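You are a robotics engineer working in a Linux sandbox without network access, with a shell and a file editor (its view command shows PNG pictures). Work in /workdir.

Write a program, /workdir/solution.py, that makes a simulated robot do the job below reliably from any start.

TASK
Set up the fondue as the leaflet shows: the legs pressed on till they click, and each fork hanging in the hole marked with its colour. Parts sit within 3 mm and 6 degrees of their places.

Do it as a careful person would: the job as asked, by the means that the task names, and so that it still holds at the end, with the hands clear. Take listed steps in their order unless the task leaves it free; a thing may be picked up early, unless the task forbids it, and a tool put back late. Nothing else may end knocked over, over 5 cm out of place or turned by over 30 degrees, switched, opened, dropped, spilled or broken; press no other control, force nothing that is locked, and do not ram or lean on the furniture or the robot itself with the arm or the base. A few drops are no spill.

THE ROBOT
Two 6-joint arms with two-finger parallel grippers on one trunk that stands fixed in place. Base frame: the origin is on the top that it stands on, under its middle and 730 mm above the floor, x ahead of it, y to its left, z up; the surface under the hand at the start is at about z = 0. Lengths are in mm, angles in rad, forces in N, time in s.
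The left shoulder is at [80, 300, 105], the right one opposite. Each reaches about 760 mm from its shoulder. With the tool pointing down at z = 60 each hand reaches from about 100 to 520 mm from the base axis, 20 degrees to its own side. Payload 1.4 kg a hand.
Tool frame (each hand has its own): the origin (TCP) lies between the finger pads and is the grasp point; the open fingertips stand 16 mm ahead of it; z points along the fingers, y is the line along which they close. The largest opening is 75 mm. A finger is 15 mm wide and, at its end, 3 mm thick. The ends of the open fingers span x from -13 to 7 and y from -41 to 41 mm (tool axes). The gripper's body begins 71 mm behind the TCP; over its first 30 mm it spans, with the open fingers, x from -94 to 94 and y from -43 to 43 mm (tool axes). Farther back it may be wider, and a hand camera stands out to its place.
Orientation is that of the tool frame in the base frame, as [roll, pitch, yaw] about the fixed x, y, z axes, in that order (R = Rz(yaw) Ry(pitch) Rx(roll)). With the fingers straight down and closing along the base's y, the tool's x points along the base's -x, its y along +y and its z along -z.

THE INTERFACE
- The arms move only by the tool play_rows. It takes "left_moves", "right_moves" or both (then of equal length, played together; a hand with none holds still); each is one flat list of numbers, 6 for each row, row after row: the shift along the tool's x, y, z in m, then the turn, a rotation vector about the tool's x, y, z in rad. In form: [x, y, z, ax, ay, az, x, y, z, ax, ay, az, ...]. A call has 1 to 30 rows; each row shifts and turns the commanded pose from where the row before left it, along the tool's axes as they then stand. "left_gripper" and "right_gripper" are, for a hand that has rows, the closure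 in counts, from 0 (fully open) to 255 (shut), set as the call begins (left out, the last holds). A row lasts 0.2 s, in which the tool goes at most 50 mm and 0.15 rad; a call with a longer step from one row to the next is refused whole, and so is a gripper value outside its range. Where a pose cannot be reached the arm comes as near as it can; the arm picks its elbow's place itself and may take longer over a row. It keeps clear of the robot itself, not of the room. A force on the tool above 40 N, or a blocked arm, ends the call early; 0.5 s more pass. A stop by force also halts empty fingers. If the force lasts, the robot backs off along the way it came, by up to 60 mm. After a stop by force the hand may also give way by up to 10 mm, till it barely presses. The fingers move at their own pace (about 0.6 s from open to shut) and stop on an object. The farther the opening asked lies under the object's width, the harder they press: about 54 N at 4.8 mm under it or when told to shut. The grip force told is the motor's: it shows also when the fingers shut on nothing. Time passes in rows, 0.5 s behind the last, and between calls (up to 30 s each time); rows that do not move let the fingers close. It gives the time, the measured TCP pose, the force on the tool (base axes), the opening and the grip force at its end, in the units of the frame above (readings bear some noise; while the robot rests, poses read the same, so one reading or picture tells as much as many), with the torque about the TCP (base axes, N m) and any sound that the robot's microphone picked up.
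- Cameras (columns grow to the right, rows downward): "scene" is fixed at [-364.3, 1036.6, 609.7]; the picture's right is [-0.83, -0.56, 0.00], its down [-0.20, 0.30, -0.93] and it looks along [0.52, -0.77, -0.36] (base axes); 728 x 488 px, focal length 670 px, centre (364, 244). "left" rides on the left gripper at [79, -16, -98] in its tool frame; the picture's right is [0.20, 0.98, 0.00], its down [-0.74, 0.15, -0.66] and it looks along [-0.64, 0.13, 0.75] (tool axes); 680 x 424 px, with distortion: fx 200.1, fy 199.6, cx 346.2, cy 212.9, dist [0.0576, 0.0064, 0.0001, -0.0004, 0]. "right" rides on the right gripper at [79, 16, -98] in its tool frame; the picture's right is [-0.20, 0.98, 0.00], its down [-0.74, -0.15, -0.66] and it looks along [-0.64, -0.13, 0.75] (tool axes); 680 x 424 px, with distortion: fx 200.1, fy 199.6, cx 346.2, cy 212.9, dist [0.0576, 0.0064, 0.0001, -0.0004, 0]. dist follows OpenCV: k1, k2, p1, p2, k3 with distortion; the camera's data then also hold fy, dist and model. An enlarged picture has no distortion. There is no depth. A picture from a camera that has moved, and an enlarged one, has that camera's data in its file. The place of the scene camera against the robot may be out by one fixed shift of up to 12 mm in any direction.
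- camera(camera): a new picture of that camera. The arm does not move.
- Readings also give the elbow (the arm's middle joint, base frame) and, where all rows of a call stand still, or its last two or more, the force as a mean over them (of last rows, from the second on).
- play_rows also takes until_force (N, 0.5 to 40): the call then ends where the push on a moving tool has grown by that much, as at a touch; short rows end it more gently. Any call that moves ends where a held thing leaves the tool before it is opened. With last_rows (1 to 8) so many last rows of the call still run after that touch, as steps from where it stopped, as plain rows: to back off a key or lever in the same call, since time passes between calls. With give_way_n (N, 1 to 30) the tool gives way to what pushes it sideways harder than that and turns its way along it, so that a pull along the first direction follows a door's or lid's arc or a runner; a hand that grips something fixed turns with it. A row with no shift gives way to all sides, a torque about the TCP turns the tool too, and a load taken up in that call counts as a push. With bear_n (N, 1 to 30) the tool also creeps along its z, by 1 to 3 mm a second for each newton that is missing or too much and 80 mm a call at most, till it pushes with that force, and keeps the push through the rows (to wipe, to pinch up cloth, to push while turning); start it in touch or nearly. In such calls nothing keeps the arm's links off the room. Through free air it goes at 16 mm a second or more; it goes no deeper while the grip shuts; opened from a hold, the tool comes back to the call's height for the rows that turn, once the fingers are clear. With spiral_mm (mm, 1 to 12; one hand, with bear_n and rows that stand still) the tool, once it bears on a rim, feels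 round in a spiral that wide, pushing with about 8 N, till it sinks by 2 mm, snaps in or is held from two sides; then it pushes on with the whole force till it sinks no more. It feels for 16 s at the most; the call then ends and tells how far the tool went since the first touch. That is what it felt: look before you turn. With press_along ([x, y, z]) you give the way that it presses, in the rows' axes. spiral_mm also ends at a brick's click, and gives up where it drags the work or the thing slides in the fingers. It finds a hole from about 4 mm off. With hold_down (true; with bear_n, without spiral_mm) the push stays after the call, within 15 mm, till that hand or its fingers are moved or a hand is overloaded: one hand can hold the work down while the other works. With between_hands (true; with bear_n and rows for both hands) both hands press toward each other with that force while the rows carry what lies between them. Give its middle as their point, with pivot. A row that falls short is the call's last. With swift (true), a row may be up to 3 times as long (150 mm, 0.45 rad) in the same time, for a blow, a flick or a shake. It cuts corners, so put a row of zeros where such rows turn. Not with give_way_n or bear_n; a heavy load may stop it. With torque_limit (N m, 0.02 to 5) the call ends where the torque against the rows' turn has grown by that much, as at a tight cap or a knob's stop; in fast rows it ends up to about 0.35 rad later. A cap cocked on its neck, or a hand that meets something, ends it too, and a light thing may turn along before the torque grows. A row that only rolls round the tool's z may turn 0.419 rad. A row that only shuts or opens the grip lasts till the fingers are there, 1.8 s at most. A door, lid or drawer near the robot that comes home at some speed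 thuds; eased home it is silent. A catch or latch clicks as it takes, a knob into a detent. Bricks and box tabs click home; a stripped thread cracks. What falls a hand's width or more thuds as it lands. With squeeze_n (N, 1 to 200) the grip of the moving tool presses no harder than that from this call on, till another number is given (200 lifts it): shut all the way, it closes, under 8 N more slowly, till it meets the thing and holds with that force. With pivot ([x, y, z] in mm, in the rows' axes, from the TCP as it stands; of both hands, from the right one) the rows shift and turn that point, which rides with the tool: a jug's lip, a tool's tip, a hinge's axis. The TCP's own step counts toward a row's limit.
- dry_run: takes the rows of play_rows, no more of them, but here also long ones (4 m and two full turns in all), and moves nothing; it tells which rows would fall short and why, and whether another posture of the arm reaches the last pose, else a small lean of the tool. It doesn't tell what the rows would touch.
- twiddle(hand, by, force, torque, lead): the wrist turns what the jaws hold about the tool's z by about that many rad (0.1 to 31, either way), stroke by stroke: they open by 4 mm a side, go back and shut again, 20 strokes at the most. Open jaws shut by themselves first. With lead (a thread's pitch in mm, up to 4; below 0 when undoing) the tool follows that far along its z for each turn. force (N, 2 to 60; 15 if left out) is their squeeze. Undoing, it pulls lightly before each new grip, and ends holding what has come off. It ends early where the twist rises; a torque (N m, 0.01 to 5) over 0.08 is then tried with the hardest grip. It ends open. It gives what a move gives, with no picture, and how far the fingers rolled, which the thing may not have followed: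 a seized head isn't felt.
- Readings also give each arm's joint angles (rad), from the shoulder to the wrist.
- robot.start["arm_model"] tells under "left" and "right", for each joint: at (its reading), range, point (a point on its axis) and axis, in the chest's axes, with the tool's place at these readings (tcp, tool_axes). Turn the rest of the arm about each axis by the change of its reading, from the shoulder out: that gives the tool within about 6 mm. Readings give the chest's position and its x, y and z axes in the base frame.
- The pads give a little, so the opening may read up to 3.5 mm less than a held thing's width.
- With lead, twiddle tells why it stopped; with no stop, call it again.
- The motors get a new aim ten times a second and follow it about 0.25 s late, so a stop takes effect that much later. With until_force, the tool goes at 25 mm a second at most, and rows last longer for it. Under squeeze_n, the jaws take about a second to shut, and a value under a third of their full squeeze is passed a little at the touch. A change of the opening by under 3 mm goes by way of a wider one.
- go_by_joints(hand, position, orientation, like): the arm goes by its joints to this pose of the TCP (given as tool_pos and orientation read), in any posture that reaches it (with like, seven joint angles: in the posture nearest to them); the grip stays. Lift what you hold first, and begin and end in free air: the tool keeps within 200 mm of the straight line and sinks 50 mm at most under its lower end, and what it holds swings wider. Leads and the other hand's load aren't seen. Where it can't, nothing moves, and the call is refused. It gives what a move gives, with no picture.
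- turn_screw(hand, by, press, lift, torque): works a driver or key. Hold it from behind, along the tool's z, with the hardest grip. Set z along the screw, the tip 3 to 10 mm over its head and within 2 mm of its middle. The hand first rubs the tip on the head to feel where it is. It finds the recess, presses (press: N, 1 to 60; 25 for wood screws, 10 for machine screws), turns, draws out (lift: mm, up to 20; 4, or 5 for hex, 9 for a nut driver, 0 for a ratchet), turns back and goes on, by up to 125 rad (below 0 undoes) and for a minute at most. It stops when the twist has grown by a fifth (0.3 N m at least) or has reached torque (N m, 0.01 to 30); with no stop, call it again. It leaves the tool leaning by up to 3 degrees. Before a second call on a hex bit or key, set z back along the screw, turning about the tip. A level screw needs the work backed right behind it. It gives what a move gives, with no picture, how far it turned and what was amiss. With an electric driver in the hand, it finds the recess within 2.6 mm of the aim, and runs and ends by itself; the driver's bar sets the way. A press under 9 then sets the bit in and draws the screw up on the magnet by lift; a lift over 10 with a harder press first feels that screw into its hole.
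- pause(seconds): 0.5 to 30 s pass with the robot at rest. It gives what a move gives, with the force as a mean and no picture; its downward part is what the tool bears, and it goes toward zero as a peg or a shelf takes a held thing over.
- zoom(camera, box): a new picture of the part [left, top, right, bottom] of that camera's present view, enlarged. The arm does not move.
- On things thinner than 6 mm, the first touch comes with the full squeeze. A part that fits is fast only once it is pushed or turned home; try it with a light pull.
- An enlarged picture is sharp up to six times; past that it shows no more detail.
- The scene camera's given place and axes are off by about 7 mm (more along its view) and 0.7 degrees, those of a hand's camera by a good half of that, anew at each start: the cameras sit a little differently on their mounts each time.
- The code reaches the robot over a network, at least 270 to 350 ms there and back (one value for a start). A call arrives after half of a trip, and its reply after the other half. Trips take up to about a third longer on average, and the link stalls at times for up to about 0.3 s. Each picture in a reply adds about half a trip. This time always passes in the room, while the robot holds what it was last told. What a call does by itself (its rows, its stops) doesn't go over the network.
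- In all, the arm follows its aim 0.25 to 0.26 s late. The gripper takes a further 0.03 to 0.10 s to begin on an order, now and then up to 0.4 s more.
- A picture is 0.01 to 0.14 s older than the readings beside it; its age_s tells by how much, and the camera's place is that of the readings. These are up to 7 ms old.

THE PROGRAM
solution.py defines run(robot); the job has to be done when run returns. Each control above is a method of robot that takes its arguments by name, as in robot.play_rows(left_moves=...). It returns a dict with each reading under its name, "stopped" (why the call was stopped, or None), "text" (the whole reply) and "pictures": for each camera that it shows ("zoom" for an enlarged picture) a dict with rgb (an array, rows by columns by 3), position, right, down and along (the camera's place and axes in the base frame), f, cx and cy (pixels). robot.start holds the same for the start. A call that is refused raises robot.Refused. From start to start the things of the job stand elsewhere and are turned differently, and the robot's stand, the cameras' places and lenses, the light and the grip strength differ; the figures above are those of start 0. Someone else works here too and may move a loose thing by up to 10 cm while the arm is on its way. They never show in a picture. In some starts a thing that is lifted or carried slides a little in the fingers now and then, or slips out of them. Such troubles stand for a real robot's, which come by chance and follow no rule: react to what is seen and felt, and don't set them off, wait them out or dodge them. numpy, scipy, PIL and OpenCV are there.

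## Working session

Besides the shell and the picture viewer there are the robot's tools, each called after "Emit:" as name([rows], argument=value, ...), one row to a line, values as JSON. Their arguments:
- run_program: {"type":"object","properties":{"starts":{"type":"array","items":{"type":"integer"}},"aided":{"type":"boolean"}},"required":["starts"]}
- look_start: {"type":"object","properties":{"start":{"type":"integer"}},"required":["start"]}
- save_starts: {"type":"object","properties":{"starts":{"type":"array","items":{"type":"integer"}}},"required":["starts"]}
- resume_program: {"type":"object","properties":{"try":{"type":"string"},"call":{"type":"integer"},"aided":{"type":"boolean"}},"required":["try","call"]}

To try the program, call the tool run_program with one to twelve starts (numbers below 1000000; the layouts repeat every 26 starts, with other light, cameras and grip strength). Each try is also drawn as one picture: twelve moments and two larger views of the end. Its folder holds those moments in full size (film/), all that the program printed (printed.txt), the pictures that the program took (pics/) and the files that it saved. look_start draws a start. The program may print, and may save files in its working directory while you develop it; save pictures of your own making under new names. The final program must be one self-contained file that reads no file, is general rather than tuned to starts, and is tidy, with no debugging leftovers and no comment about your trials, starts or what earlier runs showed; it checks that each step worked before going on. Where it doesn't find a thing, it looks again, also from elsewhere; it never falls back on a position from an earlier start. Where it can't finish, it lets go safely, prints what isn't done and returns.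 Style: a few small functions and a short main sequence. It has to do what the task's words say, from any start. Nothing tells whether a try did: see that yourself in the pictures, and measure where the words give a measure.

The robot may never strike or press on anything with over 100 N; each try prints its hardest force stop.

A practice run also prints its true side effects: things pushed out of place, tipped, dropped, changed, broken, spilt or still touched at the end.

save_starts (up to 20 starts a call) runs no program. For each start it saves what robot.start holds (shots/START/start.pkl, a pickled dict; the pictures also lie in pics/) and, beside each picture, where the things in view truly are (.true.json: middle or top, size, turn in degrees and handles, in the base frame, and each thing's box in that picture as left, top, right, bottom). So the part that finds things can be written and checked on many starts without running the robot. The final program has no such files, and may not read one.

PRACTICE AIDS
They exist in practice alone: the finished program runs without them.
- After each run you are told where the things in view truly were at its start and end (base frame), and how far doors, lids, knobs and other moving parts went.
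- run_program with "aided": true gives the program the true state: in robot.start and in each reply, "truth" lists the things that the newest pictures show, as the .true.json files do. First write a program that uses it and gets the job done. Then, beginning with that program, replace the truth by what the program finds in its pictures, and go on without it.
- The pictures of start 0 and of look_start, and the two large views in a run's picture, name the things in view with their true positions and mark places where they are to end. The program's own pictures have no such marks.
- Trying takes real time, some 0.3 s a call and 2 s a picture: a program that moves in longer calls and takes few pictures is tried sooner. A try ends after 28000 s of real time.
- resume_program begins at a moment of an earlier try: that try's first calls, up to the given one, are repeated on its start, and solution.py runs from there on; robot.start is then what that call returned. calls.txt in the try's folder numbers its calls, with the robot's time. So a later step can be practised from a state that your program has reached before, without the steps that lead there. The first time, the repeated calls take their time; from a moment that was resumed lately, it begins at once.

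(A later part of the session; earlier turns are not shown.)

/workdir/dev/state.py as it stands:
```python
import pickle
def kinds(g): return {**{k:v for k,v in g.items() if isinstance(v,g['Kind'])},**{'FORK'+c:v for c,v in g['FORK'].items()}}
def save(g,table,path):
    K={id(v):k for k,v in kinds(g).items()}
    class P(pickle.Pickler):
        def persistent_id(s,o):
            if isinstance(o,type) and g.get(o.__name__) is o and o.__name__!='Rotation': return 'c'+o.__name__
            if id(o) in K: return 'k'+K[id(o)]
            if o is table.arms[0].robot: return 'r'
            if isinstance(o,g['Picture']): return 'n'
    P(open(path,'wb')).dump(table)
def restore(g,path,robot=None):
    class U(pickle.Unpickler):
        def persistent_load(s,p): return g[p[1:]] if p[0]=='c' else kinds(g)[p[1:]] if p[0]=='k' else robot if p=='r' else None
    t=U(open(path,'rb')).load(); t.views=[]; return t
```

```bash
cd /workdir; cat dev/src/3_*.py dev/src/4_*.py
```

```text
# ---------------------------------------------------------------- seeing

HUES = {'brown': (19, 8, .3), 'gold': (37, 11, .62), 'tan': (22, 22, .25), 'yellow': (51, 10, .3),
        'green': (133, 25, .25), 'blue': (224, 20, .3), 'red': (-4, 12, .3)}    # hue, its spread, least saturation
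TONES = {'warm': (1, -.5, -.5), 'cool': (-1, .5, .5), 'gilt': (0, 1, -1), 'pale': (.1, .1, .1),
         'dim': (-.1, -.1, -.1), 'yellow': (.3, .7, -1), 'green': (-.7, 1, -.3), 'blue': (-.7, -.3, 1),
         'red': (.7, -1, .3)}                                # weights of red, green and blue
CELL = 4
TABLE = np.stack(np.meshgrid(np.arange(-80, 600, CELL), np.arange(-960, 720, CELL), 0, indexing='ij'), -1)[:, :, 0]


def ramp(value, width):
    return np.clip(.5 + value / width, 0, 1)


class Picture:
    """A picture of a hand camera, with the state of the arm at which it was taken."""

    def __init__(self, arm, shot):
        self.arm, self.q, self.opening = arm, arm.q, arm.opening
        self.rgb = shot['rgb'].astype(np.float32) / arm.white
        self.focal, self.centre = shot['f'], np.float32([shot['cx'], shot['cy']]) - .5
        self.size = np.array(self.rgb.shape[1::-1])
        self.maps = {}
        self.free = np.pad(np.ones(self.size[::-1] - 6, np.float32), 3)
        palm = np.array([[x, y, z] for x in (-95, 7) for y in (-62, 62) for z in (-55, -110)])
        hand = [np.vstack(finger_edges(self.opening, side)) for side in (-1, 1)] + [palm]
        for points in hand:
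            hull = cv2.convexHull(self.project(apply(inv(arm.mount()), points)).astype(np.int32))
            cv2.fillConvexPoly(self.free, hull, 0)
            cv2.polylines(self.free, [hull], True, 0, int(4 + self.focal / 80))

    def pose(self, x=None):
        return self.arm.pose(x, self.q) @ self.arm.mount(x)

    def project(self, points):
        return points[..., :2] / np.maximum(points[..., 2:], 1) * self.focal + self.centre

    def read(self, image, pixels):
        return cv2.remap(image, np.float32(pixels), None, cv2.INTER_LINEAR, borderMode=cv2.BORDER_REPLICATE)

    def colour(self, name):
        """How well each pixel has that colour, from 0 to 1."""
        if name not in self.maps:
            hue, saturation, value = cv2.split(cv2.cvtColor(cv2.GaussianBlur(self.rgb, (0, 0), .7), cv2.COLOR_RGB2HSV))
            if name in HUES:
                middle, spread, least = HUES[name]
                match = ramp(spread - abs((hue - middle + 180) % 360 - 180), 4) * ramp(saturation - least, .2)
                match *= ramp(value - 35, 20)
            else:
                ground = cv2.medianBlur(np.clip(value, 1, 255).astype(np.uint8), 91)
                match = ramp(.5 - value / ground, .3) if name == 'black' else ramp(value / ground - 1.3, .3)
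                match *= ramp(.4 * value + 10 - saturation * value * 1.5, 20)
            self.maps[name] = match * self.free
        return self.maps[name]

    def matches(self, spots, stances):
        """For each stance, how well the colours fit a thing at each place of the table; about 1 at best."""
        view, planes, rim = inv(self.pose()), {}, 60
        rows, columns = TABLE.shape[:2]
        wide = np.moveaxis(np.mgrid[-rim:rows + rim, -rim:columns + rim], 0, -1) * CELL + TABLE[0, 0, :2]
        wide = (wide @ view[:3, :2].T + view[:3, 3]).astype(np.float32)
        for stance in stances:
            match = np.zeros((rows, columns), np.float32)
            for name, weight, points in spots:
                for x, y, z in np.round(apply(stance, points) / CELL).astype(int) + [rim, rim, 0]:
                    if (name, z) not in planes:
                        pixels = self.project(wide + np.float32(view[:3, 2] * z * CELL))
                        planes[name, z] = self.read(self.colour(name), pixels)
                    match += weight / len(points) * planes[name, z][x:x + rows, y:y + columns]
            yield match


def scan(pictures, spots, stances, allowed):
    """Yields the poses on the table at which the pictures show these colours, the best first."""
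    votes = np.zeros((len(stances),) + allowed.shape, np.float32)
    for picture in pictures:
        for vote, match in zip(votes, picture.matches(spots, stances)):
            vote += np.clip(match - .15, 0, None) ** 2
    best = votes.max(0) * allowed
    while best.max() > .2:
        row, column = np.unravel_index(best.argmax(), best.shape)
        DEBUG('candidate', TABLE[row, column], round(float(best.max()), 2))  #DEV
        yield shift(*TABLE[row, column]) @ stances[votes[:, row, column].argmax()]
        best[norm(TABLE - TABLE[row, column], axis=-1) < 25] = 0


Edge = namedtuple('Edge', 'points normals tones line')


def trace(picture, view, corners, tone, count):
    """Evenly spaced points on a line of corners, with its normals in the picture and its tone."""
    pixels = picture.project(apply(view, corners))
    sides = np.diff(pixels, axis=0)
    length = np.r_[0, np.cumsum(norm(sides, axis=1))]
    count = int(np.clip(length[-1] / 3, 6, count))
    at = (np.arange(count) + .5) / count * length[-1]
    sides = sides[np.clip(np.searchsorted(length, at) - 1, 0, None)]
    return Edge(np.stack([np.interp(at, length, c) for c in corners.T], -1),
                sides[:, ::-1] * [1, -1] / (norm(sides, axis=1, keepdims=True) + 1e-9),
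                np.tile(TONES.get(tone, (0, 0, 0)), (count, 1)), np.zeros(count, int))


def join(lines):
    return Edge(*map(np.concatenate, zip(*(edge._replace(line=edge.line + i) for i, edge in enumerate(lines)))))


def outline(picture, view, kind, screens):
    """The points of a thing's outlines that neither the hand nor one of the blocks hides."""
    lines = []
    for tone, points in kind.outlines:
        pixels = picture.project(apply(view, points)).astype(np.float32)
        hull = cv2.convexHull(pixels, returnPoints=False).ravel()
        lines.append(trace(picture, view, points[np.r_[hull, hull[0]]], tone, 40 + np.ptp(points, axis=0).max()))
    edge = join(lines)
    seen = apply(view, edge.points)
    keep = (picture.read(picture.free, picture.project(seen[None]))[0] > .5) & (seen[:, 2] > 20)
    if screens and keep.any():
        rays = seen[keep] * np.clip(1 - np.geomspace(1, 300, 50)[:, None, None] / norm(seen[keep], axis=1)[:, None], 0, 1)
        keep[keep] = gaps(apply(picture.pose(), rays), screens).min((0, 2)) > .3
    return Edge(*(field[keep] for field in edge))


def contrast(inner, outer, tones):
    """How much more of its tone an edge has inside than outside; with no tone, any difference counts."""
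    change = (inner - outer) / (inner + outer + 30) * 2
    return np.where(tones.any(-1), (change * tones).sum(-1), abs(change).sum(-1) * .1)


def roam(picture, view, edge, cov):
    """Searches the likely steps from a predicted view for the one that lays the outline on edges."""
    root, steps = np.linalg.cholesky(cov), np.zeros((1, 6))
    few = Edge(*(field[::len(field) // 100 + 1] for field in edge))
    trials = picture.project(apply(view @ as_pose(RANDOM.normal(size=(50, 6)) @ root.T), few.points))
    blur, spread = np.median(trials.std(0)), 1.3
    while blur * spread > 1.5:
        width = np.clip(blur * spread / 4, 1.5, 5 * picture.focal / norm(view[:3, 3]))
        soft = cv2.GaussianBlur(picture.rgb, (0, 0), width / 2)
        steps = np.vstack([steps, np.resize(steps, (1000, 6)) + RANDOM.normal(0, spread, (1000, 6))])
        pixels = picture.project(apply(view @ as_pose(steps @ root.T), few.points))
        inner, outer = (picture.read(soft, pixels + way * width * few.normals) for way in (-1, 1))
        score = (np.tanh(contrast(inner, outer, few.tones) / .2) * picture.read(picture.free, pixels)).mean(1)
        steps = steps[np.argsort(.003 * (steps ** 2).sum(1) - score)[:15]]
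        spread *= .5
    return root @ steps[0]


def nearest_edges(picture, pixels, edge, reach):
    """How far along its normal each point is from an edge of its tone, and whether there is one."""
    along = np.arange(-reach - 4, reach + 4.1, .5)
    lines = pixels[:, None] + edge.normals[:, None] * along[:, None]
    aside = edge.normals[:, None, ::-1] * [1, -1]
    strip = np.mean([picture.read(picture.rgb, lines + k * aside) for k in (-1, 0, 1)], 0)
    strip = gaussian_filter1d(strip, 1.2, axis=1)
    inner, outer, along = strip[:, :-6], strip[:, 6:], along[3:-3]
    strength = contrast(inner, outer, edge.tones[:, None])
    best = (strength * np.exp(-.5 * (along / reach) ** 2)).argmax(1)
    weight = (norm(inner - outer, axis=2) * np.maximum(strength, 0)) ** 2 * (abs(along - along[best, None]) < 2.1)
    offset = (weight * along).sum(1) / (weight.sum(1) + 1e-9)
    return offset, (strength[np.arange(len(best)), best] > .04) & (abs(offset) < reach + 1)


def fit(belief, picture, function, edges_at, least=.5):
    """Fits an outline to the picture and, if enough of it lies on edges, tells the belief."""
    view, slope, cov = belief.predict(function)
    cov = cov + np.diag(np.square([.1, .1, .1, .001, .001, .001]))
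    edge = edges_at(view)
    if len(edge.points) < 12:
        return None
    scale = picture.focal / np.median(apply(view, edge.points)[:, 2])
    noise = np.hypot(.4, .15 * scale)
    step = np.r_[roam(picture, view, edge, cov), 0]          # the last number: how much too wide the outline looks
    prior = inv(block_diag(cov, (.7 * noise) ** 2))
    for reach in (6, 4, 3, 3):
        edge = edges_at(view @ as_pose(step[:6]))
        if len(edge.points) < 12:
            return None
        pixels = picture.project(apply(view @ as_pose(step[:6] + 1e-5 * np.eye(7, 6, -1)), edge.points))
        pull = np.c_[((pixels[1:] - pixels[0]) * edge.normals).sum(-1).T / 1e-5, np.ones(len(edge.points))]
        offset, found = nearest_edges(picture, pixels[0], edge, reach * noise)
        wanted = offset + pull[:, :6] @ step[:6]
        for _ in range(4):
            miss = (wanted - pull @ step) / noise
            weight = found / (1 + (2 * miss / reach) ** 2) ** 2
            share = np.bincount(edge.line, weight)[edge.line] / np.bincount(edge.line)[edge.line]
            weight *= (share > .25 * (reach < 4)) / noise ** 2 / max(2, len(found) / 40)
            after = inv(prior + pull.T * weight @ pull)
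            step = after @ (pull.T * weight @ wanted)
    support, surprise = np.mean(found & (abs(miss) < 2.5)), step @ prior @ step
    good = bool(support > least and surprise < 30)
    REPORT(picture, view, step, edge, offset, found & (abs(miss) < 2.5), support, surprise, good, scale)  #DEV
    if good:
        belief.update(slope, cov, step[:6], after[:6, :6])
    return good


def REPORT(*a): pass  #DEV
def DEBUG(*a): pass  #DEV
# ---------------------------------------------------------------- moving

SLACK = np.array([.002, .002, .002, .003, .003, .003])       # errors of the joints that change as they move
HOME = np.array([0, -.5, 1.75, 1.5, 0, 0])
ARM_BALLS = {0: [(0, 0, -70, 42), (20, 0, 0, 50)],           # link: x, y, z and radius of the balls that cover it
             1: [(0, 0, 70, 36), (0, 0, 130, 36), (0, 0, 200, 36), (0, 0, 264, 50)],
             2: [(-55, 0, 50, 45), (-60, 0, 120, 30), (-60, 0, 180, 30), (-60, 0, 245, 42)],
             3: [(-55, 0, 74, 38), (0, 0, 74, 34)],
             6: [(-44, 0, -125, 32), (-44, 0, -90, 32), (10, 0, -110, 16), (45, 0, -110, 16)]
             + [(x, y, -72, 18) for x in (-78, -44, -10) for y in (-28, 28)]}
POST = [block(52, 0, 45), block(42, 45, 110)] + [block(32, z, z + 50, at=shift(23 - .354 * z))
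                                                 for z in range(110, 560, 50)]


class Arm:
    """One arm: its readings, its errors as far as they are known, and its moves."""

    def __init__(self, robot, belief, side):
        self.robot, self.belief, self.side = robot, belief, side
        self.offsets, self.slack = belief.add([.03] * 6), belief.add(SLACK)
        self.stand = belief.add([8, 8, 8, .015, .025, .01])
        self.camera = belief.add([3, 3.5, 5, .006, .006, .006])
        self.white, self.held, self.heard = np.ones(3, np.float32), None, ''
        self.bias = self.idle_bias = np.zeros(6)             # how far the aim has to lie off a wanted posture
        self.take(robot.start)
        self.aim, self.seen = frames(side, self.q)[-1], self.q

    def take(self, reply):
        tool = shift(*reply[self.side + '_tool_pos'])
        tool[:3, :3] = Rotation.from_euler('xyz', reply[self.side + '_orientation']).as_matrix()
        self.q, self.opening = joints(self.side, tool), reply[self.side + '_opening']
        self.heard += str(reply.get('heard', ''))
        self.force = np.array(reply[self.side + '_ft_force'])  #DEV

    def mount(self, x=None):
        return MOUNT[self.side] @ as_pose((self.belief.x if x is None else x)[..., self.camera])

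    def links(self, x=None, q=None):
        x, q = self.belief.x if x is None else x, self.q if q is None else q
        stand = as_pose(x[..., self.stand])
        return [stand @ link for link in frames(self.side, q + x[..., self.offsets] + x[..., self.slack])]

    def pose(self, x=None, q=None):
        """Where the tool truly is."""
        return self.links(x, q)[-1]

    def solve(self, tool):
        """The joint readings at which the tool truly has this pose."""
        x = self.belief.x
        return joints(self.side, inv(as_pose(x[self.stand])) @ tool) - x[self.offsets] - x[self.slack]

    def relax(self, q):
        """Lets the belief forget the joints' slack, as far as they have moved since the last picture."""
        keep, self.seen = np.exp(-norm(q - self.seen) / .3), q
        self.belief.loosen(self.slack, SLACK * np.sqrt(1 - keep ** 2), keep)

    def balls(self, q, extra=()):
        """Middles and radii of balls that cover the arm, and of further ones given in the tool's frame."""
        links = self.links(q=q)
        camera = [*MOUNT[self.side][:3, 3] + [4, 0, -6], 20]
        groups = [(i, np.reshape(balls, (-1, 4))) for i, balls in [*ARM_BALLS.items(), (6, camera), (6, extra)]]
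        return (np.concatenate([apply(links[i], balls[:, :3]) for i, balls in groups], -2),
                np.concatenate([balls[:, 3] for _, balls in groups]))

    def rows(self, path, pace):
        """The rows that lead the aim through these joint angles, and the aim after each."""
        rows, aims, start = [], [self.aim], joints(self.side, self.aim)
        for q in np.array(path) + self.bias:
            tools = frames(self.side, np.linspace(start, q, 21))[-1]
            steps = as_step(inv(tools[:-1]) @ tools[1:]) * 20
            count = int(max(norm(steps[:, :3], axis=1).max(), norm(steps[:, 3:], axis=1).max() * 250) / pace) + 1
            for tool in frames(self.side, np.linspace(start, q, count + 1)[1:])[-1]:
                rows.append(np.round(as_step(inv(aims[-1]) @ tool) / [1e3, 1e3, 1e3, 1, 1, 1], 4))
                aims.append(aims[-1] @ as_pose(rows[-1] * [1e3, 1e3, 1e3, 1, 1, 1]))
            start = q
        return rows, aims[1:]

    def allows(self, path):
        """Whether the robot, which keeps clear of itself, would follow the path."""
        rows = min((self.rows(path, pace)[0] for pace in (50, 100, 200)), key=lambda rows: len(rows) > 30)
        return self.side + ' hand would fall short' not in self.robot.dry_run(**self.moves(rows))

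    def moves(self, rows):
        return {self.side + '_moves': np.ravel(rows).tolist()}

    def play(self, path, pace=30, **options):
        if not np.isfinite(path).all():
            raise Trouble('a pose is out of reach')
        rows, aims = self.rows(path, pace)
        for i in range(0, len(rows), 30):
            reply = self.robot.play_rows(**self.moves(rows[i:i + 30]), **options)
            self.take(reply)
            self.aim = aims[i:i + 30][-1]
            if reply['stopped'] or 'out of reach' in reply['text']:
                self.aim, self.bias = frames(self.side, self.q)[-1], self.bias - self.idle_bias
                self.idle_bias = np.zeros(6)
                raise Trouble(reply['stopped'] or 'the arm cannot get there')

    def grip(self, opening):
        here = joints(self.side, self.aim) - self.bias
        self.play([here] * 3, **{self.side + '_gripper': int(round(255 * (1 - opening / 75)))})

    def shiver(self, path):
        """Follows the path with a small, dying tremor, which frees the joints of their friction."""
        path = np.concatenate([path, [path[-1]] * 8])
        size = np.r_[np.full(len(path) - 9, 1.6), np.linspace(1.8, .6, 8), 0] * (-1) ** np.arange(len(path))
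        self.play(path + size[:, None] * FRICTION * [1, 1, -1, -1, -1, 1] * 1.2)

    def settle(self, tool, within=1.0):
        """Brings the tool to this pose, learning on the way how far its load pulls it off the aim."""
        q = self.solve(tool)
        for _ in range(4):
            self.shiver([q])
            self.bias = self.bias + (q - self.q) - np.clip(.7 * (q - self.q), -.7 * FRICTION, .7 * FRICTION)
            self.idle_bias = self.idle_bias if self.held else self.bias
            miss = np.r_[(self.pose() - tool)[:3, 3], as_step(inv(tool) @ self.pose())[3:]]
            DEBUG('  settle', miss * DEG, 'bias', self.bias * 1e3, 'F', self.force)  #DEV
            if norm(miss * [1, 1, .3, 60, 60, 60]) < within:
                return

    def glide(self, tool, pace=6):
        """Moves the tool in a straight line."""
        start = self.pose()
        step = as_step(inv(start) @ tool)
        path = self.solve(start @ as_pose(np.linspace(0, step, int(norm(step[:3]) / pace) + 3)))
        self.play(path[1:] + FRICTION * np.clip(np.diff(path, axis=0) / .001, -1, 1))

    def picture(self, points=None):
        """An enlarged picture of the part of the view that holds these points."""
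        lens = self.robot.start['pictures'][self.side]
        size = np.array(lens['rgb'].shape[1::-1])
        middle, half = size / 2, size / 2
        if points is not None:
            seen = apply(inv(self.pose() @ self.mount()), points)
            rays = np.clip(seen[:, :2] / np.maximum(seen[:, 2:], 10), -2, 2)
            pixels = rays * (1 + .06 * (rays ** 2).sum(1, keepdims=True)) * lens['f'] + [lens['cx'], lens['cy']]
            low, high = np.clip(pixels.min(0), 0, size), np.clip(pixels.max(0), 0, size)
            half = size / 2 * np.clip(((high - low) / size).max(), .2, 1)
            middle = np.clip((low + high) / 2, half, size - half)
        box = [int(v) for v in np.r_[middle - half, middle + half]]
        return Picture(self, self.robot.zoom(camera=self.side, box=box)['pictures']['zoom'])


def hand_balls(opening, kind=None, pose=None):
    """Balls that cover the fingers and a thing of that kind held at that pose in the tool's frame."""
    balls = [np.c_[front + share * (back - front), np.linspace(-1, 8, 6)]
             for front, back in (finger_edges(opening, side) for side in (-1, 1)) for share in (0, .33, .67, 1)]
    for b in kind.blocks if kind else []:
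        for z in np.linspace(-b.half[2], b.half[2], 2 + int(b.half[2] / 10)):
            points = apply(pose @ b.pose, circle(b.radius, z, 3 + int(b.radius / 5)))
            balls.append(np.c_[points, np.zeros(len(points))])
    return np.vstack(balls)


def clearance(arm, q, extra, blocks):
    """How far the arm stays from the blocks, the table and itself; below 0 where it cannot have the posture."""
    room = np.full(q.shape[:-1], -50.0)
    valid = ((q > LOW) & (q < HIGH)).all(-1)
    found = []
    for some in np.array_split(q[valid], valid.sum() // 40 + 1) if valid.any() else []:
        middles, radii = arm.balls(some, extra)
        outside = np.minimum(gaps(middles[:, 2:], blocks).min(-1), middles[:, 2:, 2]) - radii[2:]
        apart = norm(middles[:, 10:, None] - middles[:, None, :5], axis=-1) - radii[10:, None] - radii[:5]
        found += list(np.minimum(outside.min(1), apart.min((1, 2)) - 10))
    room[valid] = found
    return room


def route(arm, goal, extra, blocks):
    """Joint angles of a short way to the goal that keeps well clear of everything."""
    start = np.clip(arm.q, LOW + .002, HIGH - .002)
    ends = clearance(arm, np.array([start, goal]), extra, blocks)

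    def crowding(ways, count):
        q = np.moveaxis(np.linspace(ways[:, :-1], ways[:, 1:], count, False), 0, 2).reshape(len(ways), -1, 6)
        wanted = np.minimum(ends[0] + 80 * norm(q - start, axis=-1), ends[1] + 80 * norm(q - goal, axis=-1))
        return np.maximum(np.minimum(wanted, 28) - clearance(arm, q, extra, blocks), 0)

    ways, refused = np.linspace(start, goal, 4)[None], []
    for attempt in range(16):
        lack = crowding(ways[:1], 40).max()
        if lack < 3 + attempt:
            DEBUG('  route', attempt, 'ends', ends, 'lack %.1f' % lack)  #DEV
            if arm.allows(ways[0, 1:]):
                return ways[0, 1:]
            refused.append(ways[0])
        trials = np.resize(ways, (40, 4, 6))
        vias = trials[:, 1:3]
        vias += RANDOM.random((40, 1, 1)) ** (1 + attempt) * (HOME - vias) * [0, 1, 1, 1, 0, 0]
        vias += RANDOM.normal(size=vias.shape) * RANDOM.uniform(.02, .25, (40, 1, 1))
        vias[:] = np.clip(vias, LOW + .1, HIGH - .1)
        ways = np.concatenate([ways, trials])
        lack = crowding(ways, 10)
        length = norm(np.diff(ways, axis=1), axis=-1).sum(1)
        shunned = sum(np.exp(-((ways - way) ** 2).sum((1, 2))) for way in refused)
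        ways = ways[np.argsort(lack.max(1) + 3 * lack.mean(1) + 2 * length + 8 * shunned)[:4]]
    raise Trouble('there is no clear way')
```

```bash
cd /workdir; cat dev/src/5_*.py
```

```text
# ---------------------------------------------------------------- the table

class Table:
    """What is known of the arms and of the things on the table."""

    def __init__(self, robot):
        self.belief = Belief()
        self.arms = [Arm(robot, self.belief, side) for side in SIGN]
        self.things, self.fixed, self.views = [], list(POST), []

    def blocks(self, but=()):
        return self.fixed + [b for thing in self.things if thing not in but for b in thing.blocks()]

    def obstacles(self, arm, but=()):
        """All that this arm must not touch once the other one is parked."""
        other = next(a for a in self.arms if a is not arm)
        return self.blocks(but) + [block(r, -r, r, at=shift(*m)) for m, r in zip(*other.balls(parked(other)))][:14]

    def travel(self, arm, goal):
        load = (arm.held.kind, inv(arm.pose()) @ arm.held.pose()) if arm.held else ()
        way = route(arm, goal, hand_balls(arm.opening, *load), self.obstacles(arm, [arm.held]))
        arm.play(way, 18 if arm.held else 30)

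    def park(self, but=None):
        for arm in self.arms:
            if arm is not but and norm(arm.q - parked(arm)) > .1:
                self.travel(arm, parked(arm))

    def observe(self, picture, thing):
        """Whether the picture shows the thing near where it is believed; None if it is hidden there."""
        picture.arm.relax(picture.q)
        screens = self.blocks([thing]) + [core(b) for b in thing.blocks()]
        picture.name = thing.name  #DEV
        return fit(self.belief, picture, lambda x: inv(picture.pose(x)) @ thing.pose(x),
                   lambda view: outline(picture, view, thing.kind, screens))

    def look(self, arm, thing, *others):
        doubt = 3 * np.sqrt(self.belief.predict(lambda x: inv(arm.pose(x)) @ thing.pose(x))[2][:3, :3].trace()) + 5
        points = apply(thing.pose(), np.vstack([points[::6] for _, points in thing.kind.outlines]))
        picture = arm.picture(np.vstack([points + way * doubt for way in np.r_[np.eye(3), -np.eye(3)]]))
        for other in others:
            self.observe(picture, other)
        return self.observe(picture, thing)

    def survey(self, turn=0.0):
        """Takes pictures of the whole table from high up, with one arm after the other."""
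        self.views = []
        for arm in self.arms:
            self.park(arm)
            way = SIGN[arm.side]
            for yaw, wrist in (-.7, 1), (-.2, 1), (.4, 1), (.6, -1), (-.1, -1), (-.7, -1):
                self.travel(arm, HOME + way * np.array([yaw + turn, 0, 0, 0, -.6 * wrist, 1.9 * wrist]))
                self.views.append(arm.picture())

    def spot(self, thing, stances, near, within):
        """Whether the survey's pictures show the thing: its colours propose a place, its outline proves it."""
        taken = [b._replace(bore=-1e3) for b in self.blocks([thing])]
        allowed = norm(TABLE[..., :2] - near, axis=-1) < within
        allowed[allowed] = gaps(TABLE[allowed] + [0, 0, thing.height + 10], taken).min(-1) > 1
        for pose, _ in zip(scan(self.views, thing.kind.spots, stances, allowed), range(8)):
            before = self.belief.x.copy(), self.belief.cov.copy()
            thing.put(pose, flat(8 if self.things else 25, .06 if len(stances) > 1 else .001))
            views = sorted(self.views, key=lambda view: norm((inv(view.pose()) @ pose)[:2, 3] + [0, 150]))
            seen = [self.observe(view, thing) for view in views] if thing.kind.outlines else [True]
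            DEBUG('spot', thing.name, pose[:2, 3], round(np.degrees(heading(pose))), ''.join({None: '', True: '+', False: '-'}[s] for s in seen))  #DEV
            if seen.count(True) > seen.count(False):
                return True
            self.belief.x, self.belief.cov = before
        return False

    def add(self, name, kind, pose, sigma, carrier):
        thing = Thing(self.belief, name, kind)
        thing.put(pose, sigma, carrier)
        self.things.append(thing)
        return thing

    def find(self, name, kind, height=0, near=(250, 0), within=1000):
        thing = Thing(self.belief, name, kind, height)
        self.search(thing, near, within)
        self.things.append(thing)
        return thing

    def search(self, thing, near, within):
        for turn in (.2, -.2, None):
            if self.spot(thing, shift(z=thing.height) @ spin('z', thing.kind.turns), near, within):
                return
            if turn:
                self.survey(turn)
        raise Trouble(f'the {thing.name} is nowhere to be seen')

    def find_again(self, arm, thing):
        """Looks for a thing that has left its place: from here and from above, else all over the table."""
        near, self.views = thing.pose()[:2, 3], [arm.picture()]
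        for wrist in (-1, 1) if arm.q[5] < 0 else (1, -1):
            self.travel(arm, HOME + [arm.q[0], 0, 0, 0, -.6 * wrist, 1.9 * wrist])
            self.views.append(arm.picture())
        self.search(thing, near, 150)


def parked(arm):
    return HOME - [.7 * SIGN[arm.side], 0, 0, 0, 0, 0]


def tune_camera(table, arm):
    """Takes the camera's colour cast from the survey, and its place on the hand from the fingers' outline."""
    views = [view for view in table.views if view.arm is arm]
    pixels = np.vstack([view.rgb[view.free > 0][::9] for view in views]) + 1
    arm.white = np.median(pixels / pixels.mean(1, keepdims=True), 0)
    for view in views:
        lines = [line for side in (-1, 1) for front, back in [finger_edges(view.opening, side)]
                 for line in (front[::side], back[:5][::-side])]
        free, view.free = view.free, np.ones_like(view.free)
        view.rgb /= arm.white
        view.name = 'fingers'  #DEV
        fit(table.belief, view, lambda x: inv(arm.mount(x)),
            lambda pose: join([trace(view, pose, line, 'dim', 40) for line in lines]))
        view.free = free


def find_kit(table):
    """Finds all parts, the racks that hold them and the leaflet, and notes the unknown room beyond the legs."""
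    for arm in table.arms:
        arm.play([HOME + arm.q * [1, 0, 0, 0, 0, 1], parked(arm)])
    table.survey()
    for arm in table.arms:
        tune_camera(table, arm)
    board = table.find('board', BOARD)
    middle = board.pose()[:2, 3]
    ring = table.find('ring', RING, 14, middle, 600)
    forks = {c: table.find(c + ' fork', FORK[c], 15, middle, 600) for c in COLOURS}
    table.spot(board, spin('z', BOARD.turns), board.pose()[:2, 3], 4)    # its pins show once the cameras agree
    pegs = table.find('peg board', PEG_BOARD, 0, middle, 600)
    legs = [table.add('leg', LEG, peg, [.4, .4, .2, .015, .015, .001], pegs) for peg in PEGS]
    places = np.array([fork.pose()[:2, 3] for fork in forks.values()])
    along = np.linalg.svd(places - places.mean(0))[2][0]
    holder = shift(*places.mean(0)) @ spin('z', np.arctan2(along[1], along[0]))
    for fork in forks.values():
        fork.base = fork.belief.redefine(fork.span, lambda x: fork.pose(x) @ spin('z', heading(holder)))
    table.add('fork holder', HOLDER, inv(forks['red'].pose()) @ holder, flat(1), forks['red']).hand_to(None)
    table.add('ring rest', REST, shift(), flat(1), ring).hand_to(None)
    outmost = max((leg.pose()[1, 3] - middle[1] for leg in legs), key=abs)
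    table.fixed.append(block(0, 0, 136, (300, 150), at=shift(450, middle[1] + outmost + 208 * np.sign(outmost))))
    pot, cup, light = (table.find(name, kind, 0, middle, 600)
                       for name, kind in (('pot', POT), ('cup', CUP), ('tea light', LIGHT)))
    table.find('leaflet', LEAFLET, 0, middle, 400)
    board.loosen(flat(1, .1))
    return board, cup, light, legs, ring, pot, forks
```

```bash
cd /workdir; cat dev/src/6_*.py; cat dev/build.py dev/debug.py dev/ed.py dev/live.py
```

```text
# ---------------------------------------------------------------- handling a part

Grip = namedtuple('Grip', 'holds width opening')
Job = namedtuple('Job', 'thing grips lift carrier seat sink turning drop press', defaults=(0, 0))
AROUND = spin('z', np.radians(np.arange(0, 360, 15)))
TILTS = np.radians(np.arange(-30, 61, 10))[:, None]
FREE = np.zeros(24)                                          # the cost of each heading AROUND the wanted one
ALIGNED = np.tile([0] + [1] * 11, 2)
FIXED = np.ravel([[cost] + [np.inf] * 5 for cost in (0, 8, 12, 8)])    # quarter turns serve as a stop on the way


def pinch(height, depth, width, opening, aside=0):
    """Tool poses, by tilt and heading, that pinch a round thing at this height, so deep along the fingers."""
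    return Grip(AROUND @ shift(0, aside, height) @ spin('y', PI - TILTS) @ shift(1, 0, -depth), width, opening)


BY_HANDLE = Grip(shift(88, 0, 55) @ spin('x', TILTS - .26) @ AROUND[::12] @ spin('y', PI) @ shift(3), 18, 50)


def effort(table, arm, tools, rise, opening, but=()):
    """How awkward each tool pose is, together with the one so far above it; infinite if it cannot be had."""
    q = arm.solve(np.array([tools, shift(z=rise) @ tools]))
    spare = np.minimum(q - LOW, HIGH - q).min((0, -1))
    q[:, ~(spare > .02)] = np.nan
    room = clearance(arm, q, hand_balls(opening), table.obstacles(arm, but)).min(0)
    tilt = np.arcsin(-tools[..., 2, 0].clip(-1, 1))
    cost = (8 / room.clip(.1, 16) + .004 / spare.clip(.01, .4) ** 2 + 2 * (tilt - .17) ** 2 + 40 * (tilt - .7).clip(0) ** 2
            + q[0] ** 2 @ [.1, .4, 0, 0, 1.5, .1])
    return np.where(room > 1, cost, np.inf)


def within_reach(arm, tool, rise):
    """Whether the robot would bring the tool down to this pose, and a little to all sides of it."""
    path = arm.solve(np.array([shift(*p) for p in [(0, 0, rise), (0, 0, rise / 2), *circle(6, -4, 4)]]) @ tool)
    return np.isfinite(path).all() and arm.allows([HOME + path[0] * [1, 0, 0, 0, 0, 1], *path])


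def choose_grip(table, job):
    """The arm, grip and tool pose that best suit both taking the thing and putting it in its place."""
    choices = []
    for arm in table.arms:
        for grip in job.grips:
            take = effort(table, arm, job.thing.pose() @ grip.holds, job.lift, grip.opening)
            put = effort(table, arm, job.carrier.pose() @ job.seat @ grip.holds, job.sink + 15, grip.width + 14,
                         [job.thing])
            put = np.min([np.roll(put, -i, 1) + cost for i, cost in enumerate(job.turning)], 0)
            choices.append((take + put, arm, grip))
    for _ in range(150):
        cost, arm, grip = min(choices, key=lambda choice: choice[0].min())
        best = np.unravel_index(cost.argmin(), cost.shape)
        DEBUG(' grip', arm.side, best, 'cost %.2f' % cost[best])  #DEV
        if np.isinf(cost[best]):
            break
        table.park(arm)
        if within_reach(arm, job.thing.pose() @ grip.holds[best], job.lift):
            return arm, grip, grip.holds[best]
        cost += np.exp(-4 * norm((grip.holds - grip.holds[best])[..., :3], axis=(2, 3)) ** 2)
        cost[best] = np.inf
    raise Trouble('no grip suits it')


def pick_up(table, job):
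    thing = job.thing
    arm, grip, hold = choose_grip(table, job)
    arm.grip(grip.opening)
    table.travel(arm, arm.solve(shift(z=job.lift) @ thing.pose() @ hold))
    thing.loosen(flat(3))
    for height in (22, 0, None):
        if not table.look(arm, thing):
            arm.glide(shift(z=job.lift) @ thing.pose() @ hold)
            table.find_again(arm, thing)
            raise Trouble('it was not where it had been')
        if height is not None:
            arm.glide(shift(z=height + 2) @ thing.pose() @ hold)
            arm.settle(shift(z=height) @ thing.pose() @ hold, 2.5 if height else 1.4)
    DEBUG(' at grasp', as_step(inv(thing.pose() @ hold) @ arm.pose()) * DEG)  #DEV
    arm.grip(0)
    DEBUG(' opening', arm.opening)  #DEV
    if not max(1, grip.width - 4.5) < arm.opening < grip.width + 4:
        arm.grip(grip.opening)
        arm.glide(shift(z=job.lift) @ arm.pose())
        raise Trouble('the grip missed it')
    arm.held = thing
    thing.hand_to(arm)
    thing.loosen([1, 1, .5, .02, .02, .02])
    if len(thing.kind.turns) == 1:                           # the fingers centre a round thing
        table.belief.insist(lambda x: inv(thing.pose(x) @ hold) @ arm.pose(x), [9, .15, 9, .004, 1, .004])
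    arm.glide(shift(z=job.lift) @ arm.pose(), 3)
    return arm


def tool_for(arm, job, seat, height):
    """The tool pose that holds the thing so high above its seat."""
    return shift(z=height) @ job.carrier.pose() @ seat @ inv(job.thing.pose()) @ arm.pose()


def offset(job, seat):
    return as_step(inv(job.carrier.pose() @ seat) @ job.thing.pose())


def check_hold(table, arm, *others):
    """Sees how the thing now lies in the fingers."""
    for slide in (.2, 3, 8):
        arm.held.loosen(slide * np.array([1, 1, 1, .015, .015, .015]))
        if table.look(arm, arm.held, *others):
            return
    raise Trouble('it cannot be seen in the fingers')


def line_up(table, arm, job):
    """Carries the thing to just above its seat, till the camera shows it in line."""
    check_hold(table, arm)
    seats = job.seat @ AROUND
    cost = effort(table, arm, tool_for(arm, job, seats, 0), job.sink + 15, arm.opening + 14, [job.thing])
    seat = seats[np.argmin(np.minimum(cost, 50) + job.turning)]
    table.travel(arm, arm.solve(tool_for(arm, job, seat, job.sink + 15)))
    for gap in (15, 4, 4, 4, 4):
        arm.settle(tool_for(arm, job, seat, job.sink + gap), 1 if gap < 10 else 2.5)
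        if table.look(arm, job.carrier) is False:
            raise Trouble(f'the {job.carrier.name} is not where it was')
        check_hold(table, arm, job.carrier)
        miss = offset(job, seat)
        DEBUG(' hover', miss * DEG)  #DEV
        if gap < 10 and norm(miss * [1, 1, 0, 30, 30, 30]) < 1:
            break
    return seat


def push_in(arm, job, seat):
    """Lowers the thing into its seat in short steps, and feels round for the hole where it sticks."""
    for height in np.r_[np.arange(job.sink - 5, job.drop + 4, -12), job.drop]:
        goal = tool_for(arm, job, seat, height - 2)
        arm.shiver(np.linspace(arm.q, arm.solve(goal), 10))
        DEBUG(' down to', height, offset(job, seat) * DEG, 'F', arm.force)  #DEV
        for radius in (1.5, 3):
            if offset(job, seat)[2] > height + 2:
                arm.shiver(arm.solve(np.array([shift(*p) @ goal for p in circle(radius, -2, 18)] + [goal])))
                DEBUG(' felt round', offset(job, seat) * DEG, 'F', arm.force)  #DEV
        if offset(job, seat)[2] > height + 2:
            raise Trouble('it sticks on the rim')
        if job.press:
            return press(arm, job, seat)


def press(arm, job, seat):
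    """Presses the thing straight down, harder and harder, till it clicks."""
    q, point = arm.solve(tool_for(arm, job, seat, 0)), job.thing.pose()[:3, 3]
    levers = np.array([np.cross(link[:3, 'xyz'.index(axis)], link[:3, 3] - point)[2]
                       for link, axis in zip(arm.links(), 'zyyyxz')])
    for force in range(8, job.press, 5):
        arm.play([q + levers * force / STIFFNESS], 2.5)
        DEBUG(' press', force, offset(job, seat) * DEG, 'F', arm.force, arm.heard)  #DEV
        if 'snap' in arm.heard or 'click' in arm.heard:
            return arm.play([q], 6)
    arm.play([q], 6)
    raise Trouble('it does not click')


def let_go(arm, rise=40):
    arm.held, arm.bias = None, arm.idle_bias
    arm.play([arm.q])
    arm.grip(min(arm.opening + 16, 75))
    arm.glide(shift(z=rise) @ arm.pose())


def is_seated(table, arm, job, seat):
    """Whether the camera shows the thing in its place, now that the hand is off it."""
    job.thing.put(seat, [1.5, 1.5, 2, .03, .03, .02], job.carrier)
    table.things[0].loosen(flat(1, .01))
    table.look(arm, job.carrier)
    seen = table.look(arm, job.thing, job.carrier)
    DEBUG(' check', seen, offset(job, seat) * DEG)  #DEV
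    return job.turning is not FIXED or abs(offset(job, job.seat)[5]) < .1


def install(table, job):
    thing, arm = job.thing, None
    for _ in range(4):
        DEBUG('==', thing.name)  #DEV
        try:
            arm = thing.carrier if thing.carrier in table.arms else pick_up(table, job)
            seat = line_up(table, arm, job)
            arm.heard = ''
            push_in(arm, job, seat)
            let_go(arm)
            if is_seated(table, arm, job, seat):
                return True
        except Trouble as trouble:
            print(f'{thing.name}: {trouble}')
            DEBUG('TROUBLE', trouble)  #DEV
            if thing.carrier in table.arms:
                arm = thing.carrier
                arm.grip(0)
                if arm.opening < 1:
                    arm.robot.camera(camera=arm.side)
                    return False
                arm.glide(shift(z=np.clip(job.sink + 15 - offset(job, job.seat)[2], 0, 80)) @ arm.pose())
    return False


def plan(board, cup, light, legs, ring, pot, forks):
    jobs = [Job(cup, [pinch(14, 10, 48, 70)], 45, board, shift(z=11), 5, FREE),
            Job(light, [pinch(12, 12, 38, 60)], 45, cup, shift(z=9), 10, FREE, drop=4)]
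    jobs += [Job(leg, [pinch(56, 4, 15, 40)], 45, board, pin @ shift(z=16), 12, FREE, press=30)
             for leg, pin in zip(legs, PINS)]
    jobs += [Job(ring, [pinch(3.5, 8, 48, 70, way) for way in (-72, 72)], 45, board, shift(z=86), 11, FIXED),
             Job(pot, [pinch(60, 6, 3, 36, way) for way in (-55.5, 55.5)], 45, ring,
                 shift(z=-7) @ spin('z', -PI / 4), 14, FIXED)]
    return jobs + [Job(forks[c], [pinch(134, 4, 14, 40)], 86, ring, HOLES[c] @ shift(z=-64), 71, ALIGNED)
                   for c in ('blue', 'green', 'yellow', 'red')]


def run(robot):
    table = Table(robot)
    jobs = plan(*find_kit(table))
    for job in jobs:
        if not install(table, job):
            break
    table.park()
import glob,sys,re
src=''.join(open(f).read() for f in sorted(glob.glob('/workdir/dev/src/[1-6]_*.py')))
if 'final' in sys.argv:
    out=''.join(l for l in src.splitlines(True) if not l.rstrip().endswith('#DEV'))
    open('/workdir/solution.py','w').write(re.sub(r'\n{4,}','\n\n\n',out))
else:
    open('/workdir/solution.py','w').write(src+open('/workdir/dev/debug.py').read())


import sys, os, time, traceback
sys.path.insert(0,'/workdir/dev')
np.set_printoptions(precision=1,suppress=True,linewidth=220,legacy='1.25') if int(np.__version__[0])>1 else np.set_printoptions(precision=1,suppress=True,linewidth=220)
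DEG=np.array([1,1,1,57.3,57.3,57.3]); _N=[0]; _F=[None]; _run=run; _C=[0]
def DEBUG(*a): print(*a,file=_F[0],flush=True)
def overlay(picture,view,step,edge,offset,ok):
    im=picture.rgb.clip(0,255).astype(np.uint8)[...,::-1].copy()
    cv2.drawContours(im,cv2.findContours((picture.free<.5).astype(np.uint8),cv2.RETR_LIST,cv2.CHAIN_APPROX_SIMPLE)[0],-1,(160,90,0),1)
    for u,o in zip(picture.project(apply(view@as_pose(step[:6]),edge.points)),ok): cv2.circle(im,tuple(int(v) for v in np.round(u*8)),10,(0,255,0) if o else (255,0,255),-1,cv2.LINE_AA,3)
    return im
def REPORT(picture,view,step,edge,offset,ok,support,surprise,good,scale):
    if picture.name=='fingers' or picture in _T[0].views: return
    _N[0]+=1; im=overlay(picture,view,step,edge,offset,ok); cv2.putText(im,'%d %s %.2f'%(_N[0],picture.name,support),(5,18),0,.6,(0,255,255),2); cv2.imwrite('fits/%d.jpg'%_N[0],im,[1,92])
    DEBUG('   fit',_N[0],'c%d'%_C[0],picture.name,'OK' if good else 'BAD','n%d s%.2f u%.0f'%(len(ok),support,surprise),step*np.r_[DEG,1],'%.1fpx/mm'%scale)
_T=[None]; _init=Table.__init__
def _keep(self,robot): _T[0]=self; _init(self,robot)
Table.__init__=_keep
_find,_plan,_install=find_kit,plan,install; _R=[None]; _K={}
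def find_kit(table):
    import state,glob
    if _R[0].start['t']>1:
        f=sorted(glob.glob('/workdir/runs/*/state_*_%s.pkl'%_stamp(_R[0].start)))[-1]; old=state.restore(globals(),f,_R[0]); DEBUG('resumed',f)
        table.__dict__.update(old.__dict__)
    else: table.kit=_find(table); table.done=0
    return table.kit
def plan(*kit): return _plan(*kit)[_T[0].done:]
def _stamp(r): return '%.0f'%r['t']
def install(table,job):
    import state
    _R[0].pause(seconds=.5); state.save(globals(),table,'state_%d_%s.pkl'%(_C[0],_stamp(_K['last']))); DEBUG('#### job',table.done,'call',_C[0],'t',_K['last']['t'])
    r=_install(table,job); table.done+=1; return r
def run(robot):
    from rec import Rec
    class Count(Rec):
        def _put(s,n,k,r):
            _C[0]+=n!='start'; Rec._put(s,n,k,r)
            if 't' in r: _K['last']=r
            for key in r:
                if not key.startswith(('left_','right_','chest','stops so')) and key not in('t','text','pictures','truth') and 'joints allow' not in key and r[key] and n=='play_rows': DEBUG('   !! c%d'%_C[0],key,r[key])
    os.makedirs('fits',exist_ok=True); _F[0]=open('debug.txt','w'); t0=time.time(); _R[0]=Count(robot)
    try: _run(_R[0])
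    except Exception: DEBUG(traceback.format_exc()); print(traceback.format_exc()[-200:])
    print('real %.0fs cpu %.0fs'%(time.time()-t0,time.process_time()))
def sub(f,*pairs):
    p='/workdir/dev/src/'+[x for x in __import__('os').listdir('/workdir/dev/src') if x.startswith(str(f))][0]; s=open(p).read()
    for a,b in zip(pairs[::2],pairs[1::2]):
        if isinstance(a,tuple):
            i=s.index(a[0]); j=s.index(a[1],i) if a[1] else len(s); s=s[:i]+b+s[j:]
        else:
            assert s.count(a)==1,(s.count(a),a); s=s.replace(a,b)
    open(p,'w').write(s)
import sys,glob; sys.path.insert(0,'/workdir/dev')
exec(''.join(open(f).read() for f in sorted(glob.glob('/workdir/dev/src/[1-6]_*.py')))+open('/workdir/dev/debug.py').read())
_F[0]=sys.stdout
import state
def get(run,call): return state.restore(globals(),glob.glob(sorted(glob.glob(f'/workdir/runs/*{run}'))[-1]+f'/state_{call}_*.pkl')[0])
import pickle
def samples(runs,name):
    for run in runs:
        for d in pickle.load(open(sorted(glob.glob(f'/workdir/runs/*{run}'))[-1]+'/fits.pkl','rb')):
            if name in d['name']:
                p=object.__new__(Picture); p.rgb=cv2.imdecode(d['png'],1).astype(np.float32); p.focal,p.centre,p.name,p.maps=d['focal'],d['centre'],d['name'],{}
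                p.free=np.unpackbits(d['free'])[:p.rgb[...,0].size].reshape(p.rgb.shape[:2]).astype(np.float32); p.pose=lambda x=None,c=d['camera']:c
                d['screens']=[Block(*b) for b in d['screens']]; d['run']=run; yield p,d
def sheet(ims,cols=2,scale=1):
    ims=[cv2.resize(i,(int(680*scale),int(423*scale)),interpolation=cv2.INTER_AREA) for i in ims]; ims+=[ims[0]*0]*(-len(ims)%cols)
    cv2.imwrite('/workdir/dev/v.png',np.vstack([np.hstack(ims[i:i+cols]) for i in range(0,len(ims),cols)]))
plan=_plan
```

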